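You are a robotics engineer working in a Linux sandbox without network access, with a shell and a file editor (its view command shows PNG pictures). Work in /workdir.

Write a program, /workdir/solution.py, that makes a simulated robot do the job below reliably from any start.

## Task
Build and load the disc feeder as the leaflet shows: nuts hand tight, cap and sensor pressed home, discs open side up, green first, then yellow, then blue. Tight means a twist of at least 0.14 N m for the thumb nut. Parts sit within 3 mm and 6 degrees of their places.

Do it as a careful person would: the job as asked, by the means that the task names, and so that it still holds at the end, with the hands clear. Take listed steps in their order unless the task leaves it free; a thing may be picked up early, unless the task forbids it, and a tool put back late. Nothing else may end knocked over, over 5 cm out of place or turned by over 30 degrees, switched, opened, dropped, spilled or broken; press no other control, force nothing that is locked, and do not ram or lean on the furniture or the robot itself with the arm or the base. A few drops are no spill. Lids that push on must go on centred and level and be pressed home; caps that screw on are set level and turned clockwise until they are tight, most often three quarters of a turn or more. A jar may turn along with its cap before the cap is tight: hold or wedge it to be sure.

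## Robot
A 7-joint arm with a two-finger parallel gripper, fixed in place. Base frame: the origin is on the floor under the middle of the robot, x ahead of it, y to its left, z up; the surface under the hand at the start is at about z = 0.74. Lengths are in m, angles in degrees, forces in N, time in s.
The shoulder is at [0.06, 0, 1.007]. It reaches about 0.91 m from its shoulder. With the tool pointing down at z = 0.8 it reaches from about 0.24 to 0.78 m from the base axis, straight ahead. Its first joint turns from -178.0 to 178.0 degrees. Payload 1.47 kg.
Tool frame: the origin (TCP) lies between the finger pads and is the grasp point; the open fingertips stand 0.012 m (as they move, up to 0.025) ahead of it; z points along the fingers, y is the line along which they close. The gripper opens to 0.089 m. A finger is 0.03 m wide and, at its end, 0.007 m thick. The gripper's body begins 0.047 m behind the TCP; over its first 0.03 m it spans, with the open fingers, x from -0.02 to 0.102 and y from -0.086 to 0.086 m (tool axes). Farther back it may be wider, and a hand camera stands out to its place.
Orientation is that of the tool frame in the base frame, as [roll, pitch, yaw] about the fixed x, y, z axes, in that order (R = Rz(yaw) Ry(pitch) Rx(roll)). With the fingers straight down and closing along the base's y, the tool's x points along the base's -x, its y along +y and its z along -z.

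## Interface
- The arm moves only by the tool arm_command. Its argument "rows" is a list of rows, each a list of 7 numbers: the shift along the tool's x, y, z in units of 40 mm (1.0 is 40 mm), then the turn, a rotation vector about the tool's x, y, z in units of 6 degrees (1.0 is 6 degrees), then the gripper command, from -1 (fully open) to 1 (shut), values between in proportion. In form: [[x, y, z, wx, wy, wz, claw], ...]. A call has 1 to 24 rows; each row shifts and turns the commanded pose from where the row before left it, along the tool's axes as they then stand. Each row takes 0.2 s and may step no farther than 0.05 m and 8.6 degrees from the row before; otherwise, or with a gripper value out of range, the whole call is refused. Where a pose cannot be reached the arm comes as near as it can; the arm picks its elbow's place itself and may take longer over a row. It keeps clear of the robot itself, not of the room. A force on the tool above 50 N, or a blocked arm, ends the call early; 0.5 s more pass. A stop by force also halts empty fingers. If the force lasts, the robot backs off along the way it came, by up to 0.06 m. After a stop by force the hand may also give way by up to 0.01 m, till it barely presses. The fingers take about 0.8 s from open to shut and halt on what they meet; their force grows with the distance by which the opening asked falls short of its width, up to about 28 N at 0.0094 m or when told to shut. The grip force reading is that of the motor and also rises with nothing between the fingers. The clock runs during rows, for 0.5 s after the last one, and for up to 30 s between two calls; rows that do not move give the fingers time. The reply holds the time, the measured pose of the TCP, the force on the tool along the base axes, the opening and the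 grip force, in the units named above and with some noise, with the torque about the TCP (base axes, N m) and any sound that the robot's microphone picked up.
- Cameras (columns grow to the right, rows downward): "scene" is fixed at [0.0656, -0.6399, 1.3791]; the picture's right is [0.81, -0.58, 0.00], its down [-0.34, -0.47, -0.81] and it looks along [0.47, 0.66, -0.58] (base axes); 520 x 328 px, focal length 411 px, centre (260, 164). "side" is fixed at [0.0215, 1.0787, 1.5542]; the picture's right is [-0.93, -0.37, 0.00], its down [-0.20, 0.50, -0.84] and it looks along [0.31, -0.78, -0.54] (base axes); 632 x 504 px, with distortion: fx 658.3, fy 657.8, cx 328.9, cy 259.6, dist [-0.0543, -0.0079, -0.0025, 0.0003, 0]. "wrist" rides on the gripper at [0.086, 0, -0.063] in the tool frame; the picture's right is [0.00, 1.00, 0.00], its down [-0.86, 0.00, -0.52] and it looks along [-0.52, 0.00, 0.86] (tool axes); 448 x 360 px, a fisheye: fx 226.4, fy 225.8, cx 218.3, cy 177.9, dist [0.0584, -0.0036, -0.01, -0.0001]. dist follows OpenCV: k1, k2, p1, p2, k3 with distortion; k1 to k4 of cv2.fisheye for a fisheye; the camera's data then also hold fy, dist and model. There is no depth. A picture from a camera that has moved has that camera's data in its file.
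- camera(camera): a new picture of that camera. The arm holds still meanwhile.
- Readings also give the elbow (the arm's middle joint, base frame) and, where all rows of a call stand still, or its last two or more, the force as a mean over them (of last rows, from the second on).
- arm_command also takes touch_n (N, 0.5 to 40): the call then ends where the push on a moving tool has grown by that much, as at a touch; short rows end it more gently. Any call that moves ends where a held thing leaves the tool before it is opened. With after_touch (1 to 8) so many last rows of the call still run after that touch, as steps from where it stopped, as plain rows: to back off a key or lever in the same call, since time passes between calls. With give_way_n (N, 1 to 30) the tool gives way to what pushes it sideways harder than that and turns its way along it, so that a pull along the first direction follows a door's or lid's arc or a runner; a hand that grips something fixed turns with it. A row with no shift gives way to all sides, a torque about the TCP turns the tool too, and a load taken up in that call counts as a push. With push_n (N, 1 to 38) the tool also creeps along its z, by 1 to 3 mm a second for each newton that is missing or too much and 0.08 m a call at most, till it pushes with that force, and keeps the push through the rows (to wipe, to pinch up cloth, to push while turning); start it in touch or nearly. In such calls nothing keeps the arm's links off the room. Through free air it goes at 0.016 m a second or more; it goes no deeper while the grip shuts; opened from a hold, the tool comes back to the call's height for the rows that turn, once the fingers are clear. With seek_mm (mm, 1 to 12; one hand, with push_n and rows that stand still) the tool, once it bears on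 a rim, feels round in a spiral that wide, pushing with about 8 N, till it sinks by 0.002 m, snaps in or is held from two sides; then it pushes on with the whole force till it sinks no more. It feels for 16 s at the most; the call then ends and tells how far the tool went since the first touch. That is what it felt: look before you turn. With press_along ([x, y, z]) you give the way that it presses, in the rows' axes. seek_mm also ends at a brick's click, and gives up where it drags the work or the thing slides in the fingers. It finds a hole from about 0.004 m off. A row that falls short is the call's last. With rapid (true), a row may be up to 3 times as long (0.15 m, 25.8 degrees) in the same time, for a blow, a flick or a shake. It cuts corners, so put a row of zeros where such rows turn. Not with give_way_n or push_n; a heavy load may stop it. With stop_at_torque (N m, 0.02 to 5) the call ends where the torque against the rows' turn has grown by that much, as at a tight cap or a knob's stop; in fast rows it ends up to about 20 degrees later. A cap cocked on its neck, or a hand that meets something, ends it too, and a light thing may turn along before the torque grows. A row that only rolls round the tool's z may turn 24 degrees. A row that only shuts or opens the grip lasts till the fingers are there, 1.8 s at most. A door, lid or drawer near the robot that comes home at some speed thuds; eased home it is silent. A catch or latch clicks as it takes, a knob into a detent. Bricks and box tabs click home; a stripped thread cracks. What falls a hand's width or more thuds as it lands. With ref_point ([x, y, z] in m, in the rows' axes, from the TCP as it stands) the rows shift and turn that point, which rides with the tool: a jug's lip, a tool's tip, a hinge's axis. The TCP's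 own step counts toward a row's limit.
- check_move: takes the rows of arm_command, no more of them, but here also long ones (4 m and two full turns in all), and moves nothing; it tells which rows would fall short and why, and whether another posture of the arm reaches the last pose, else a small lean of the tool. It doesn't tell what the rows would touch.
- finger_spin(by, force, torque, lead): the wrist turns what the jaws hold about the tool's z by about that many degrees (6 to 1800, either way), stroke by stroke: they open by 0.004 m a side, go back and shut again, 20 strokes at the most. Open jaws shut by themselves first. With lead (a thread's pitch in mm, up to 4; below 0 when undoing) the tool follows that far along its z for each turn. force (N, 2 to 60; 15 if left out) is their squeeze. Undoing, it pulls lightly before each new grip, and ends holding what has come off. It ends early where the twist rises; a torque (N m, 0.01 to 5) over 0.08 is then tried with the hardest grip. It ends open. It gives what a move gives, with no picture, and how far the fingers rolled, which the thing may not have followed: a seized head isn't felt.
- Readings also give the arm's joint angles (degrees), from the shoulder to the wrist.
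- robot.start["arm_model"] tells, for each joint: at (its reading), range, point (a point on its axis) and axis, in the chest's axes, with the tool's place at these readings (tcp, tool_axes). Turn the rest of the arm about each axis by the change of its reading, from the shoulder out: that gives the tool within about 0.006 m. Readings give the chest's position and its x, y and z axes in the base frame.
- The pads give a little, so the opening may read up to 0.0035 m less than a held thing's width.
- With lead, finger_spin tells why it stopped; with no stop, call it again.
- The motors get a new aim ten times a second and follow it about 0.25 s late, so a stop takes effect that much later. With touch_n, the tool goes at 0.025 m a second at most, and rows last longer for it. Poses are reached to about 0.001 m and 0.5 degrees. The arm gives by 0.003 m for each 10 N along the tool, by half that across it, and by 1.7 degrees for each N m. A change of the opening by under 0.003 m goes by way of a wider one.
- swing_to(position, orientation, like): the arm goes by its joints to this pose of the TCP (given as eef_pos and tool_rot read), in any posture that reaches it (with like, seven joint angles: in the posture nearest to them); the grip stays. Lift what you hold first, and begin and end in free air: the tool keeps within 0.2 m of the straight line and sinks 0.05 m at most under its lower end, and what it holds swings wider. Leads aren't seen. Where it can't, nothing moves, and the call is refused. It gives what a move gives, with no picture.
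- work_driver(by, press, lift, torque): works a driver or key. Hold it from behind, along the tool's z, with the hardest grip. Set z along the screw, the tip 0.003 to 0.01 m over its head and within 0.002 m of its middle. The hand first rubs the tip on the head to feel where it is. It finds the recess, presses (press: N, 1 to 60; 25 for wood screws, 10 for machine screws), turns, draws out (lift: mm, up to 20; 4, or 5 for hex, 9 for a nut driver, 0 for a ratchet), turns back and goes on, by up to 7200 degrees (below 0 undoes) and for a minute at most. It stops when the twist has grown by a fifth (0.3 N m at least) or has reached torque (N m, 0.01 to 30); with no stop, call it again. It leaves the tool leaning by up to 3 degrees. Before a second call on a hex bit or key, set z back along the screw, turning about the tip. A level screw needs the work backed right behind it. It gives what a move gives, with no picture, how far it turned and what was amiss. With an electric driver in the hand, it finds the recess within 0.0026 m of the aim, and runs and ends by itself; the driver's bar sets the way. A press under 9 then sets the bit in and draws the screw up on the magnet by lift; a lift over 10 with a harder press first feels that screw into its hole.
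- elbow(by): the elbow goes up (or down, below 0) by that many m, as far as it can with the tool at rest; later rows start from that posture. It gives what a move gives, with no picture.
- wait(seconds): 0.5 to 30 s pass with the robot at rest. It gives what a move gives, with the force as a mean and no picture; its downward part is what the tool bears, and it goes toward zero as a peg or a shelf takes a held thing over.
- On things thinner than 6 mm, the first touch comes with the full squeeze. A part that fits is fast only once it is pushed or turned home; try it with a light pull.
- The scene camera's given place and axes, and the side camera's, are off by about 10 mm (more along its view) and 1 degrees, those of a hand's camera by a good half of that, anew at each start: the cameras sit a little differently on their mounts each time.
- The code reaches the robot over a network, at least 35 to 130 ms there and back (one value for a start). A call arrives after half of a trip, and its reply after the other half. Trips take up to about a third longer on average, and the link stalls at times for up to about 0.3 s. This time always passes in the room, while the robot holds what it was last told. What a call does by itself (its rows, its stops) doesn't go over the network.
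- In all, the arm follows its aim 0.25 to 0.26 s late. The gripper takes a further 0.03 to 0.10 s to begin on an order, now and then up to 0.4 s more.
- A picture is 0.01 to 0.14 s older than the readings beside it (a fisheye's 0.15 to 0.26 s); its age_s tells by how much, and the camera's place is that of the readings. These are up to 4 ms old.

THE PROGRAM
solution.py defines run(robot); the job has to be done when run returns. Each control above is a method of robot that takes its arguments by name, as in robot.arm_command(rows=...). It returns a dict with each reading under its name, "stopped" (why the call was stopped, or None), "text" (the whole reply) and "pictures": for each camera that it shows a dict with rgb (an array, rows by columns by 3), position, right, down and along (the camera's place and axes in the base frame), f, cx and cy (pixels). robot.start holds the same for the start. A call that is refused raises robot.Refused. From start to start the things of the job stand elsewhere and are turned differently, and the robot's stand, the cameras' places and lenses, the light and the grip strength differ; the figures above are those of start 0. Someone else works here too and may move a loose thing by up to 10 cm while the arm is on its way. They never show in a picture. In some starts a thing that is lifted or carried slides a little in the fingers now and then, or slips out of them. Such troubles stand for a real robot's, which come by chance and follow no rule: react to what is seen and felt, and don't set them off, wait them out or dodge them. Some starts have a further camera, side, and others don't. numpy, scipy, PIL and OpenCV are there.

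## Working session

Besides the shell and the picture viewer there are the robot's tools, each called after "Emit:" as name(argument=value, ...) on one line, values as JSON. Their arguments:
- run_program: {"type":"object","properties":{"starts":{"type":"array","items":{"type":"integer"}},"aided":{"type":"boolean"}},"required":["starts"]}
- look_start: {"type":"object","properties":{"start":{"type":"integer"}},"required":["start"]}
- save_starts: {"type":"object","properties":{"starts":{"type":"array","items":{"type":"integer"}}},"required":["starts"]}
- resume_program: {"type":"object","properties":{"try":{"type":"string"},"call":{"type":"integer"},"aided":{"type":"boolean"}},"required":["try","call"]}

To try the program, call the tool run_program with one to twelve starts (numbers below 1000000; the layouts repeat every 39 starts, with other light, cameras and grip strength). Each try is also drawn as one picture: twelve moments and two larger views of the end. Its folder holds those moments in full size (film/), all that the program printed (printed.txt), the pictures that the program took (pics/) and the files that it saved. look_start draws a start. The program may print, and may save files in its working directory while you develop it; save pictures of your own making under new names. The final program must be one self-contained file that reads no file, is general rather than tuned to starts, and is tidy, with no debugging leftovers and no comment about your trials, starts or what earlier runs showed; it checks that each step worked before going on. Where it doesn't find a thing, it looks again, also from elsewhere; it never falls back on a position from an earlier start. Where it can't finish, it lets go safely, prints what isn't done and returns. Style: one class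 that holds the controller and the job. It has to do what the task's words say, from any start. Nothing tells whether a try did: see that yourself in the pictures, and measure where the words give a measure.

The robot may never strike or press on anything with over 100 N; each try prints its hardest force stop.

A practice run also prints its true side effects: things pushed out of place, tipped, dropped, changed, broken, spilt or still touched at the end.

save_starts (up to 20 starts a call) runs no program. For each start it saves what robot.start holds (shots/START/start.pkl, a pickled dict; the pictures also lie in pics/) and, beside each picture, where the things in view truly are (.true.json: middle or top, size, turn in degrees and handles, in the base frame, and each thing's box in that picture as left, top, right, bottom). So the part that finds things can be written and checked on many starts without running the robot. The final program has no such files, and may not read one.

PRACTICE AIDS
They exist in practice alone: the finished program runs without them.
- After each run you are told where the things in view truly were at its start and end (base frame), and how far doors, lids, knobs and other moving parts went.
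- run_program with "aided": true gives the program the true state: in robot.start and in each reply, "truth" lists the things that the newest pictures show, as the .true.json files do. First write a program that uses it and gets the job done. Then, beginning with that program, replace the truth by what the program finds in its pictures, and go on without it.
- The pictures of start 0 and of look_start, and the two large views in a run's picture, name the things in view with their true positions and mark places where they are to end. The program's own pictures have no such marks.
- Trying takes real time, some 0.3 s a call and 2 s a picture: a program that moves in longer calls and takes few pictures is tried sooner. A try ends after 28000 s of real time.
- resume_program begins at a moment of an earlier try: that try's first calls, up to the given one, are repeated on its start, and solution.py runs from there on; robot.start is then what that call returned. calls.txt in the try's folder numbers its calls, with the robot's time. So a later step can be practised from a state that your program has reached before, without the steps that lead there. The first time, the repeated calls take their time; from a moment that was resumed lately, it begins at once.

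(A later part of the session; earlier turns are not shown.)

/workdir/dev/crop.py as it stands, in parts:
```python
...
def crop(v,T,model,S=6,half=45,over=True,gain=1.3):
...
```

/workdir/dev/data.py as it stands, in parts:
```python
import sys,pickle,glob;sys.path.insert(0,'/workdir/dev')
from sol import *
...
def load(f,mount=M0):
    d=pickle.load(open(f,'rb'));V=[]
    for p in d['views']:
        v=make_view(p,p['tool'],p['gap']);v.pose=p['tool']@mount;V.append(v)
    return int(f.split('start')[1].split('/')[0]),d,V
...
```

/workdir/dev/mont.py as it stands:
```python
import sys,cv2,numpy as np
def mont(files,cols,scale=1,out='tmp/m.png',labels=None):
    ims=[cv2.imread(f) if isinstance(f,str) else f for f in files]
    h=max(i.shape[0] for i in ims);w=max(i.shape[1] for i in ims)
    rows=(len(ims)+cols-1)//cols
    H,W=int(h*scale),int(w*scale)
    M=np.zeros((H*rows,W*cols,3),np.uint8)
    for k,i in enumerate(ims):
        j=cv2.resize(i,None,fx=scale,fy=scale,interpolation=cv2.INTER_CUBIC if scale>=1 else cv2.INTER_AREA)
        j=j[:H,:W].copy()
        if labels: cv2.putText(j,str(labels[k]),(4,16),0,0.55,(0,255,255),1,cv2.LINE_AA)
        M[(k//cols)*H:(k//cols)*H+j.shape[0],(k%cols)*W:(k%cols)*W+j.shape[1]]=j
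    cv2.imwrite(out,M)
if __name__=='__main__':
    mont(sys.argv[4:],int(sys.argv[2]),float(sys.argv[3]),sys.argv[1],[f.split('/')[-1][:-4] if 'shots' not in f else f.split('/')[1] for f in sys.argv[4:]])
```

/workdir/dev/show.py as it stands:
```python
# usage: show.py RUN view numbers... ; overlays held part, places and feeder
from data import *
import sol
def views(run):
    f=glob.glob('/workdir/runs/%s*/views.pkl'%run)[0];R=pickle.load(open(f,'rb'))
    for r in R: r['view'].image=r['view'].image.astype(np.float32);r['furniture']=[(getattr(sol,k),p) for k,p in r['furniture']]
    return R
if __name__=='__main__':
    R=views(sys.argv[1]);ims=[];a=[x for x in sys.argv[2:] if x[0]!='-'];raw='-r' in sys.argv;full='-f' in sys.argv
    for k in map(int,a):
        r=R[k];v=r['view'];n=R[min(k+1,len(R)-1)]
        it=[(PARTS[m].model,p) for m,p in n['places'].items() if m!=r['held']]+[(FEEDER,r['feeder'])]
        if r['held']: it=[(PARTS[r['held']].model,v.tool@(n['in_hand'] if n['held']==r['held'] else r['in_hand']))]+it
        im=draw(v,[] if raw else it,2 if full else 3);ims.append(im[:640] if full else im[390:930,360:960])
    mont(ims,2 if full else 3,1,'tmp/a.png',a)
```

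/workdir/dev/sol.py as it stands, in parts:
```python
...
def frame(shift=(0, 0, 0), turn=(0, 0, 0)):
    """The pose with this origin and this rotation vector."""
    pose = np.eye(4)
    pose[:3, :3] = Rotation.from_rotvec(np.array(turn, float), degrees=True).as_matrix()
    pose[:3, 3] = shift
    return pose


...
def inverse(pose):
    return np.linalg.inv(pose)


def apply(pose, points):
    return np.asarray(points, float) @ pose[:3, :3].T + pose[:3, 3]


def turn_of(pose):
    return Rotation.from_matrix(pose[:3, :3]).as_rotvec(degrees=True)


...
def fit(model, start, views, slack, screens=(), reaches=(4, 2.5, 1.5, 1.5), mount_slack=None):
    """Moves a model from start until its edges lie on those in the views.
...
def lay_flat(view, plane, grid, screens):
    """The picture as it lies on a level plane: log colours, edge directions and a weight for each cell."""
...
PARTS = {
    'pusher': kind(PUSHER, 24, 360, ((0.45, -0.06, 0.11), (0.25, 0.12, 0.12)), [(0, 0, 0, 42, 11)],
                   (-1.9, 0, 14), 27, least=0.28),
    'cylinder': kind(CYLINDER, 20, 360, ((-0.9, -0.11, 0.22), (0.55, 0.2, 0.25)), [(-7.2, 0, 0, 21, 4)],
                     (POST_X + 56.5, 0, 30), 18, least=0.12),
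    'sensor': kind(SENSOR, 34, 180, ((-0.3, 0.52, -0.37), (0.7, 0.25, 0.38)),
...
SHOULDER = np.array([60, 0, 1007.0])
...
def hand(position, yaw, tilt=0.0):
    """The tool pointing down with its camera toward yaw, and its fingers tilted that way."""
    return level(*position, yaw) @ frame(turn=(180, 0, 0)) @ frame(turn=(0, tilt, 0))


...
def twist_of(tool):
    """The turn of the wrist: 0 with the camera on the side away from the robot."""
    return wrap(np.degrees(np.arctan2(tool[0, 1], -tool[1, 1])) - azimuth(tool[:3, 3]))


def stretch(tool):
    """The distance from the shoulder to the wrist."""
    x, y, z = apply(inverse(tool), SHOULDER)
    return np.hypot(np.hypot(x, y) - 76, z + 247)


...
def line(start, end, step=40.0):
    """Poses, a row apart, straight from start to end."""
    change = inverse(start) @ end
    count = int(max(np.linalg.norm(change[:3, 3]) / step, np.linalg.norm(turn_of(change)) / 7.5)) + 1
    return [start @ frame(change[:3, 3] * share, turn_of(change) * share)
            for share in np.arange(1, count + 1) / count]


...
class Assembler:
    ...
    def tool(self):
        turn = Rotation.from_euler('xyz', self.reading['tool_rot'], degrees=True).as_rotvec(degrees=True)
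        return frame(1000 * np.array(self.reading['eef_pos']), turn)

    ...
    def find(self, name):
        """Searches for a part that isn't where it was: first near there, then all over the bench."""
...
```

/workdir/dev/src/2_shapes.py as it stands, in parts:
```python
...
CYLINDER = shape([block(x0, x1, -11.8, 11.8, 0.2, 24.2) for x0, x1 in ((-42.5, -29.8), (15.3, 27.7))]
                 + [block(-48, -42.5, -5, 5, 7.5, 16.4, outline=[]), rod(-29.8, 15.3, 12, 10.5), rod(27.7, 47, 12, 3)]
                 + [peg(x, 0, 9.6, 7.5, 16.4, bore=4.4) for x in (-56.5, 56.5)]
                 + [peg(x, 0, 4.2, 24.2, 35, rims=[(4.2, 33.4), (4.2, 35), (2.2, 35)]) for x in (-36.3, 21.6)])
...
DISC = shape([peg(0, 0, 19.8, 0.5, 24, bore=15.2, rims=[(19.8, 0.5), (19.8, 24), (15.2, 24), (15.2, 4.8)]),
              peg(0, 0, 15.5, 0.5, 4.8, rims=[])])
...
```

View /workdir/tmp/a.png

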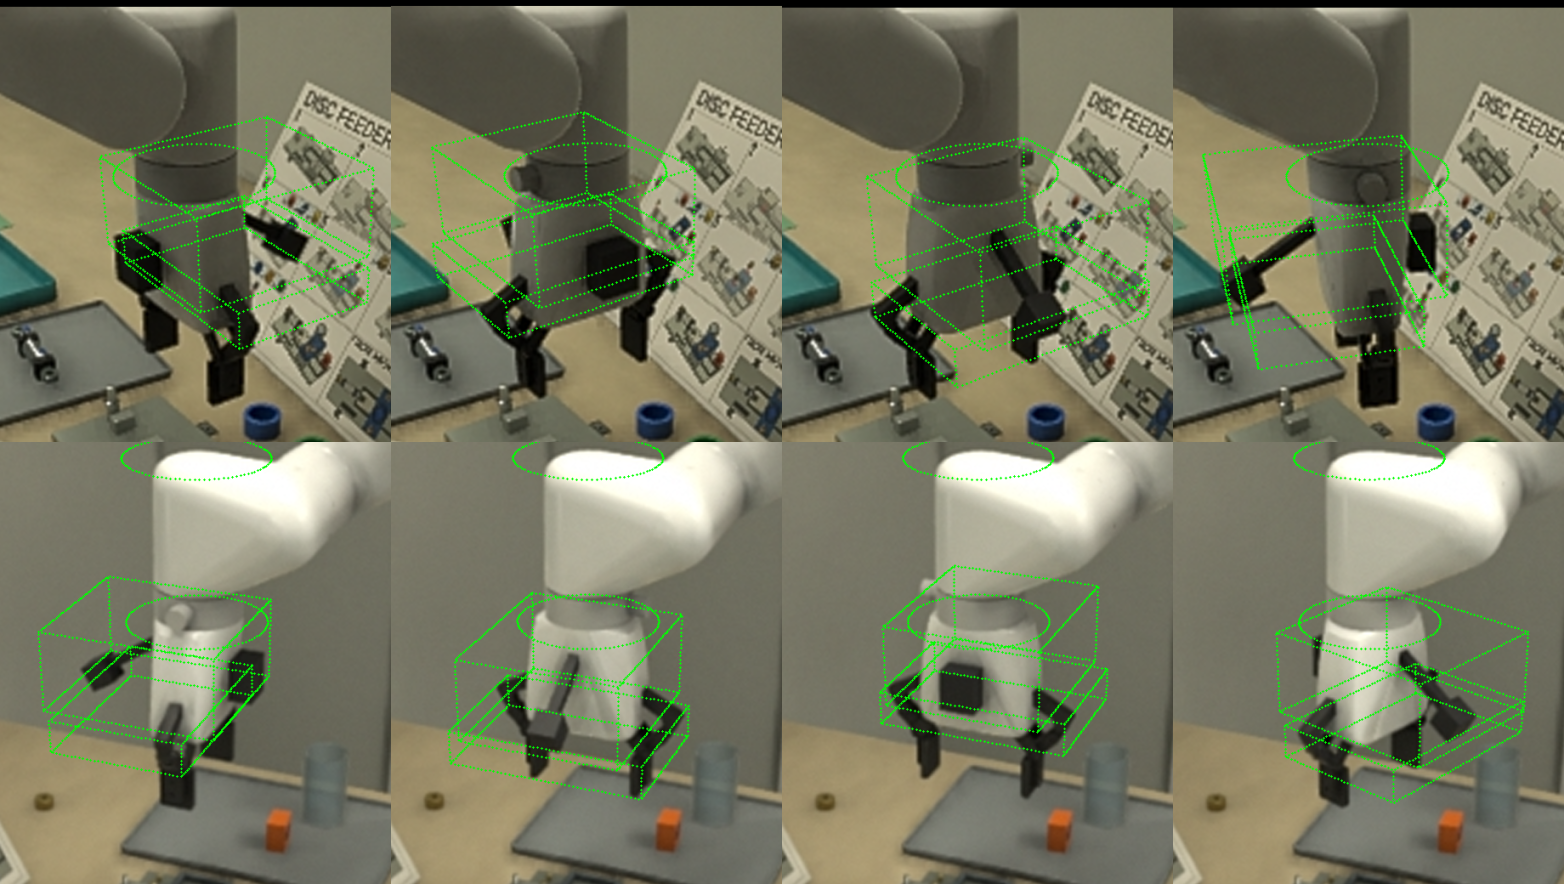

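```bash
cd /workdir
cat > /tmp/c.py <<'E'
import sys;sys.path.insert(0,'/workdir/dev')
from data import *
out,res=pickle.load(open('/workdir/runs/015_start0/hand.pkl','rb'))
def wrist(T):
    t=np.radians(twist_of(T));return apply(T,(-76*np.cos(t),-76*np.sin(t),-247))
print(wrist(hand((500,0,800),90)),wrist(hand((500,0,800),0)))
L=[]
for r,tw,tilt,roll,T,t in res:
    W=wrist(T);d=np.linalg.norm(W-SHOULDER);ok='short' not in t
    L.append((ok,r,tw,tilt,roll,d,stretch(T),W[0]-60,t[t.find('(')+1:][:75] if not ok else ''))
for l in sorted(L,key=lambda l:l[7]):
    if not l[0] and max(l[5:7])<645: print('r%4.0f tw%5.0f tilt%4.0f roll%4.0f d%4.0f st%4.0f wr%4.0f %s'%l[1:])
for name,f in (('a',lambda l:l[6]<640 and l[7]>100),('b',lambda l:max(l[5:7])<640 and l[7]>105 and l[5]>170)):
    print(name,sum(f(l) for l in L),sum(f(l) and not l[0] for l in L),sum(l[0] and not f(l) for l in L))
E
python3 /tmp/c.py
```

```text
[ 424.    0. 1047.] [ 424.    0. 1047.]
r 193 tw    6 tilt  65 roll   0 d 139 st  12 wr -63 row 2: joint 2, 4 at its end (1 is at the shoulder); short by 0.001 m and 5
r 200 tw   64 tilt  50 roll -25 d 183 st  74 wr -20 row 2: the arm would meet the robot's body; short by 0.0 m and 55.0 degrees
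r 200 tw  124 tilt -35 roll -25 d  58 st   8 wr -15 row 2: joint 2, 4 at its end (1 is at the shoulder); short by 0.002 m and 2
r 209 tw -128 tilt -35 roll  25 d  66 st  32 wr  -9 row 2: joint 4 at its end (1 is at the shoulder); short by 0.0 m and 33.0 d
r 207 tw  -51 tilt  75 roll   0 d 254 st 176 wr   4 row 2: the arm would meet the robot's body; short by 0.0 m and 64.0 degrees
r 262 tw   23 tilt  75 roll   0 d 248 st 124 wr  14 row 2: the arm would meet the robot's body; short by 0.001 m and 11.0 degre
r 221 tw  105 tilt -35 roll -25 d 104 st  54 wr  25 row 2: joint 4 at its end (1 is at the shoulder); short by 0.001 m and 22.0
r 241 tw -167 tilt -35 roll   0 d  68 st  59 wr  40 row 2: the arm would meet the robot's body; short by 0.0 m and 26.0 degrees
r 273 tw   40 tilt  75 roll   0 d 241 st 152 wr  47 row 2: the arm would meet the robot's body; short by 0.0 m and 22.0 degrees
r 306 tw   29 tilt  65 roll -25 d 159 st 107 wr  49 row 2: the arm would meet the robot's body; short by 0.0 m and 18.0 degrees
r 316 tw  -41 tilt  75 roll  25 d 190 st  94 wr  63 row 2: joint 4, 7 at its end (1 is at the shoulder); short by 0.001 m and 1
r 264 tw -159 tilt -35 roll   0 d 103 st  89 wr  68 row 2: joint 4, 7 at its end (1 is at the shoulder); short by 0.003 m and 1
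r 290 tw -140 tilt -35 roll  25 d  75 st  74 wr  69 row 2: the arm would meet the robot's body; short by 0.0 m and 20.0 degrees
r 239 tw -164 tilt -20 roll   0 d  91 st  89 wr  86 row 2: the arm would meet the robot's body; short by 0.0 m and 12.0 degrees
a 279 0 26
b 269 0 36
```

```bash
cd /workdir && cat > /tmp/c.py <<'E'
import sys;sys.path.insert(0,'/workdir/dev')
from crop import *
ims=[]
for run in ('012_start0','013_start1','013_start3','013_start4','013_start5','013_start6','013_start8'):
    R=views(run)
    for k,r in enumerate(R):
        if r['who']!='check_hold' or R[k-1]['held']!=r['held']: continue
        name=r['held'];m=PARTS[name].model;ih=R[k-1]['in_hand'];ax=np.abs(ih[:3,:3].T);o=[]
        for v in (R[k-1]['view'],r['view']):
            res=[fit(m,v.tool@frame((0,0,z))@ih,[v],np.r_[ax@(3,.4,3),ax@(5 if m is CYLINDER else .5,5,.5)],reaches=(6,3,2,1.5,1.5)) for z in (0,4,8)]
            p,s=max(res,key=lambda x:x[1]);p=inverse(v.tool)@p;o.append((apply(p,(m.low+m.high)/2*(0,0,1))-apply(ih,(m.low+m.high)/2*(0,0,1)),turn_of(p@inverse(ih)),s))
        d=o[1][0]-o[0][0];t=o[1][1]-o[0][1]
        print(run[4:],'%-11s'%name,'ref',o[0][0].round(1),'%.2f'%o[0][2],' diff',d.round(1),t.round(1),'%.2f'%o[1][2],'across %.1f'%((d[0]+d[2])*.707),'***' if abs(d[0]+d[2])>1 or abs(t).max()>3 else '')
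        if 'nut' in name and run[-1] in '68':
            ims+=[crop(v,v.tool@ih,m,5,36,True,2) for v in (R[k-1]['view'],r['view'])]
mont(ims[0::2]+ims[1::2],len(ims)//2,.8,'/workdir/tmp/a.png')
E
python3 /tmp/c.py | sed 's/  */ /g'
```

```text
start0 pusher ref [-0.5 0. 0.4] 0.64 diff [-0.2 0. 4.1] [-0.2 0.4 0.1] 0.63 across 2.7 ***
start0 cylinder ref [ 0.5 -0. -0.7] 0.70 diff [-0.1 1.5 1.2] [ 8.8 -0.2 -0.8] 0.55 across 0.8 ***
start0 sensor ref [-0.2 0. 0.1] 0.88 diff [-0.1 -0.1 0.1] [ 0. -0. -0.1] 0.94 across -0.0 
start0 bridge ref [-0.5 0. 0.3] 0.78 diff [ 0. -0. -0.1] [ 0.1 -0. 0. ] 0.84 across -0.0 
start0 cap ref [-1.5 -0.1 1. ] 0.58 diff [ 2.3 -0.2 5. ] [-0.8 -0.7 0. ] 0.31 across 5.2 ***
start0 first nut ref [-0.2 0. -0.2] 0.75 diff [-0.6 0.1 0.5] [ 0. -0.5 -0. ] 0.92 across -0.1 
start0 second nut ref [ 0. 0. -0.6] 0.82 diff [-0.5 0. 0.3] [-0.1 -0.6 -0. ] 0.94 across -0.1 
start0 tube ref [-1.1 0.1 0.5] 0.47 diff [0.2 0. 0. ] [-0.1 0. 0. ] 0.53 across 0.1 
start0 green disc ref [-0.4 0. 0.1] 0.60 diff [ 0.4 -0. -0.7] [-0.7 0.7 0. ] 0.73 across -0.2 
start0 yellow disc ref [-0. 0. -0.3] 0.61 diff [ 0.2 -0.1 -0.3] [0.1 0.1 0. ] 0.70 across -0.1 
start0 blue disc ref [-0.1 0.1 -0.4] 0.57 diff [ 0.5 -0.1 -0.8] [-0. 0.6 0. ] 0.74 across -0.2 
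start1 pusher ref [-0.6 -0.3 0.5] 0.80 diff [ 0.1 0. -0.1] [ 0.1 0. -0.1] 0.84 across -0.1 
start1 cylinder ref [ 0.9 -0.1 -0.9] 0.62 diff [-0.1 -0.1 0.3] [-0.1 0.2 0.1] 0.60 across 0.1 
start1 sensor ref [ 0.4 -0.2 -0.4] 0.89 diff [ 0.1 -0. -0.1] [-0. 0.1 0. ] 0.85 across 0.0 
start1 bridge ref [-0.1 -0.2 0.2] 0.79 diff [-0. 0. -0.1] [ 0.1 -0.1 -0. ] 0.86 across -0.1 
start1 cap ref [-0.4 -0.4 -0.3] 0.78 diff [-0.2 0. 0.2] [-0.5 -0.5 0. ] 0.77 across -0.0 
start1 first nut ref [ 0.2 -0.3 -0.7] 0.71 diff [-0.4 -0. 0.3] [ 0.2 -0.4 -0. ] 0.94 across -0.1 
start1 second nut ref [ 0.5 -0.3 -1. ] 0.87 diff [ 0.1 0. -0.1] [ 0.1 0.6 -0. ] 0.92 across 0.0 
start1 tube ref [-0.3 -0.3 -0.1] 0.60 diff [-0.3 0. 0.1] [-0.1 0.3 -0. ] 0.58 across -0.1 
start3 pusher ref [-0.6 0.2 0.3] 0.76 diff [-0.3 0. 0.3] [ 0. -0.2 -0. ] 0.66 across 0.0 
start3 sensor ref [-0.3 0.2 -0. ] 0.88 diff [-0.1 -0.1 0.1] [ 0.1 0.1 -0.1] 0.95 across -0.0 
start3 bridge ref [ 0.1 0.3 -0.1] 0.85 diff [-0.1 0. 0.1] [-0.1 -0.1 -0. ] 0.80 across 0.0 
start3 first nut ref [-0.1 0.2 -0.1] 0.76 diff [-0.5 0. 0.4] [-0.1 -1.8 -0. ] 0.97 across -0.1 
start3 tube ref [-2. 1.3 6.5] 0.19 diff [ 5.8 -2.7 -0.1] [-1.8 2. -0. ] 0.30 across 4.1 ***
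start3 green disc ref [-0.9 0.3 -0.1] 0.62 diff [ 0.7 -0. -1. ] [-0.2 0.7 -0. ] 0.80 across -0.2 
start3 yellow disc ref [-0.8 0.1 0.7] 0.67 diff [ 0.4 0.1 -0.6] [ 0. 0.3 -0. ] 0.78 across -0.2 
start3 blue disc ref [-0.5 -0.1 0.1] 0.64 diff [ 0.6 0.3 -0.7] [-0.6 0.7 0. ] 0.77 across -0.1 
start4 pusher ref [-0.4 0.2 0.1] 0.69 diff [ 0.1 -0.1 -0. ] [ 0. -0.5 0.1] 0.80 across 0.1 
start4 cylinder ref [ 0.4 0.2 -0.7] 0.65 diff [-0.1 -0. 0.1] [-0. -0. -0.] 0.61 across -0.0 
start4 sensor ref [ 0.1 0. -0.4] 0.77 diff [-0.2 0. 0.1] [ 0. -0.1 -0. ] 0.97 across -0.0 
start4 bridge ref [-0.2 0.2 0. ] 0.84 diff [-0.1 0. 0. ] [ 0.1 -0.1 0. ] 0.86 across -0.0 
start4 cap ref [-0.6 0.2 0.1] 0.79 diff [ 0.5 -0. -0.3] [0.4 0.5 0. ] 0.78 across 0.1 
start4 first nut ref [-0.2 0.2 -0.4] 0.84 diff [-0.6 -0. 0.5] [ 0.2 -0.4 0. ] 0.88 across -0.1 
start4 second nut ref [ 0.2 0.1 -0.3] 0.51 diff [ 0.4 0.1 -0.5] [ 0.2 -1.8 0.1] 0.77 across -0.1 
start4 second nut ref [-0.1 0.1 -0.2] 0.76 diff [-0.1 0. 0.1] [ 0.5 0.1 -0. ] 0.92 across -0.0 
start4 tube ref [-0.3 0.1 -0. ] 0.62 diff [ 0.1 0. -0.4] [-0. -0.2 0. ] 0.60 across -0.2 
start4 green disc ref [-0.3 0.2 -0.3] 0.58 diff [ 0. -0. -0.1] [ 0.1 1. -0. ] 0.71 across -0.1 
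start4 yellow disc ref [0. 0.1 0. ] 0.71 diff [-0.2 0.1 0.3] [ 0.2 -0.2 -0. ] 0.68 across 0.1 
start4 blue disc ref [-0.6 0.1 -0. ] 0.60 diff [ 0.5 -0.1 -0.7] [-0.1 0.9 0. ] 0.69 across -0.1 
start5 cylinder ref [0.2 0. 0.3] 0.55 diff [-0. -0. -0.1] [0.3 0. 0.1] 0.53 across -0.1 
start5 sensor ref [ 0.7 0.2 -0.5] 0.74 diff [-0.2 -0.2 0.1] [-0.1 0.5 0. ] 0.90 across -0.1 
start5 bridge ref [0.3 0.1 0. ] 0.80 diff [-0.2 0. 0.1] [-0. -0.4 -0. ] 0.77 across -0.1 
start5 cap ref [ 1. -0.2 -2.2] 0.27 diff [-2.5 0.2 2.7] [ 0.1 9.3 -0. ] 0.68 across 0.1 ***
start5 first nut ref [-1.2 0. 0.3] 0.64 diff [-0.7 0. 0.6] [-0. -2.7 0. ] 0.81 across -0.1 
start5 second nut ref [ 0.5 0.1 -1. ] 0.54 diff [-1.8 -0. 1.6] [-0.4 1. -0.1] 0.87 across -0.1 
start5 second nut ref [ 0.2 0.1 -0.7] 0.75 diff [-0.2 -0. -0. ] [ 0. -0.5 -0. ] 0.83 across -0.2 
start5 tube ref [-0. -0.1 -0.3] 0.48 diff [ 0.3 0.1 -0.3] [ 0. -0.2 -0. ] 0.49 across 0.0 
start5 green disc ref [ 0. 0.2 -0.4] 0.57 diff [ 0.5 -0.1 -0.8] [-0.1 0. -0. ] 0.75 across -0.2 
start5 yellow disc ref [-0.1 -0. 0.3] 0.62 diff [ 0.3 0.1 -0.5] [ 0.8 0.7 -0. ] 0.70 across -0.1 
start6 pusher ref [-0.9 0. 0.4] 0.66 diff [-0.1 0. 0.1] [ 0.1 -0.2 0.1] 0.58 across 0.0 
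start6 cylinder ref [ 0.1 0.2 -0.5] 0.67 diff [-0.1 -0. 0.1] [ 0.2 0.1 -0.1] 0.53 across -0.0 
start6 sensor ref [ 0.6 -0. -0.5] 0.86 diff [ 0.3 0. -0.1] [ 0. 0.4 -0. ] 0.94 across 0.1 
start6 bridge ref [-0.1 0.1 -0.1] 0.81 diff [-0. 0. 0.] [ 0.1 -0. -0. ] 0.84 across -0.0 
start6 cap ref [-1.6 0. 0.9] 0.67 diff [ 0.7 0. -0.5] [ 0.2 -0.2 -0. ] 0.60 across 0.2 
start6 first nut ref [ 0.1 0.1 -0.2] 0.78 diff [-1.4 0. 1.3] [-0.1 -0.6 0. ] 0.85 across -0.1 
start6 second nut ref [-0.6 0. 0.6] 0.79 diff [ 0.2 0. -0.3] [ 0.5 0.2 -0. ] 0.94 across -0.1 
start6 tube ref [-0.9 -0. 0.4] 0.56 diff [ 0.5 0. -0.8] [-0.1 -0.2 0. ] 0.53 across -0.2 
start6 green disc ref [-1. 0.1 0.4] 0.65 diff [ 0.5 -0.1 -0.6] [0.1 0.3 0. ] 0.79 across -0.1 
start6 yellow disc ref [-0.6 -0.2 0.6] 0.70 diff [ 0.2 0.2 -0.1] [-0.4 0.5 -0. ] 0.78 across 0.1 
start6 blue disc ref [ 0.1 0.1 -0.8] 0.65 diff [-0.4 -0. 0.3] [ 0.4 0. -0. ] 0.81 across -0.1 
start8 pusher ref [-0.6 0.2 0.8] 0.72 diff [ 0.2 -0. -0.2] [-0. 0.1 0.1] 0.67 across -0.0 
start8 cylinder ref [0.4 0.2 1.2] 0.49 diff [-0.1 -0.1 -1.2] [ 0. -1.5 0.1] 0.57 across -1.0 ***
start8 sensor ref [0.1 0.1 0.2] 0.96 diff [-0.4 0.1 0.3] [ 0.1 -0.1 -0. ] 0.99 across -0.1 
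start8 bridge ref [ 0.1 0.3 -0. ] 0.84 diff [-0. 0. 0.] [ 0.1 -0. 0. ] 0.83 across -0.0 
start8 cap ref [-1.1 0.3 0.8] 0.76 diff [-0.1 -0.1 0. ] [ 0.2 -0.5 0. ] 0.73 across -0.0 
start8 first nut ref [-0.8 0.3 0.5] 0.76 diff [-0.3 -0.1 0.1] [ 0.2 -0.5 -0. ] 0.90 across -0.1 
start8 second nut ref [ 1.2 0.2 -0.9] 0.75 diff [-4.3 0. 1.9] [ 0. -14.5 0. ] 0.72 across -1.7 ***
start8 second nut ref [-0.6 0.2 0.1] 0.76 diff [0. 0.1 0. ] [-0.4 0.3 -0. ] 0.79 across 0.0 
```

View /workdir/tmp/a.png

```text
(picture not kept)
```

```bash
cd /workdir
cp -r dev/src dev/src_013; cd dev; cat > /tmp/c.py <<'E'
import sys;sys.path.insert(0,'/workdir/dev')
from crop import *
ims=[]
R=views('013_start4');F=R[13]['feeder']
xs,ys=np.arange(-170,171,.5),np.arange(-110,111,.5);grid=np.dstack(np.meshgrid(xs,ys)).astype(np.float32)
c,_,w=lay_flat(R[11]['view'],F@frame((0,0,4)),grid,[]);top=np.clip((np.exp(c)-10)[::-1,:,::-1]*1.3,0,255).astype(np.uint8).copy()
for x in range(-150,151,50): cv2.line(top,((x+170)*2,0),((x+170)*2,12),(0,0,255));cv2.putText(top,str(x),((x+170)*2,24),0,.4,(0,0,255))
for y in range(-100,101,20): cv2.line(top,(0,(110-y)*2),(12,(110-y)*2),(0,0,255));cv2.putText(top,str(y),(14,(110-y)*2),0,.4,(0,0,255))
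for run in ('013_start4','013_start6'):
    R=views(run)
    for r in R:
        if r['who']=='put' and 'disc' in r['fitted'][-1]: ims.append(crop(r['view'],r['places'][r['fitted'][-1]],DISC,2,55,False,1.6))
mont(ims,3,1,'/workdir/tmp/b.png');cv2.imwrite('/workdir/tmp/a.png',np.hstack([top[:440],cv2.imread('/workdir/tmp/b.png')]))
E
python3 /tmp/c.py
```

```text
(no output)
```

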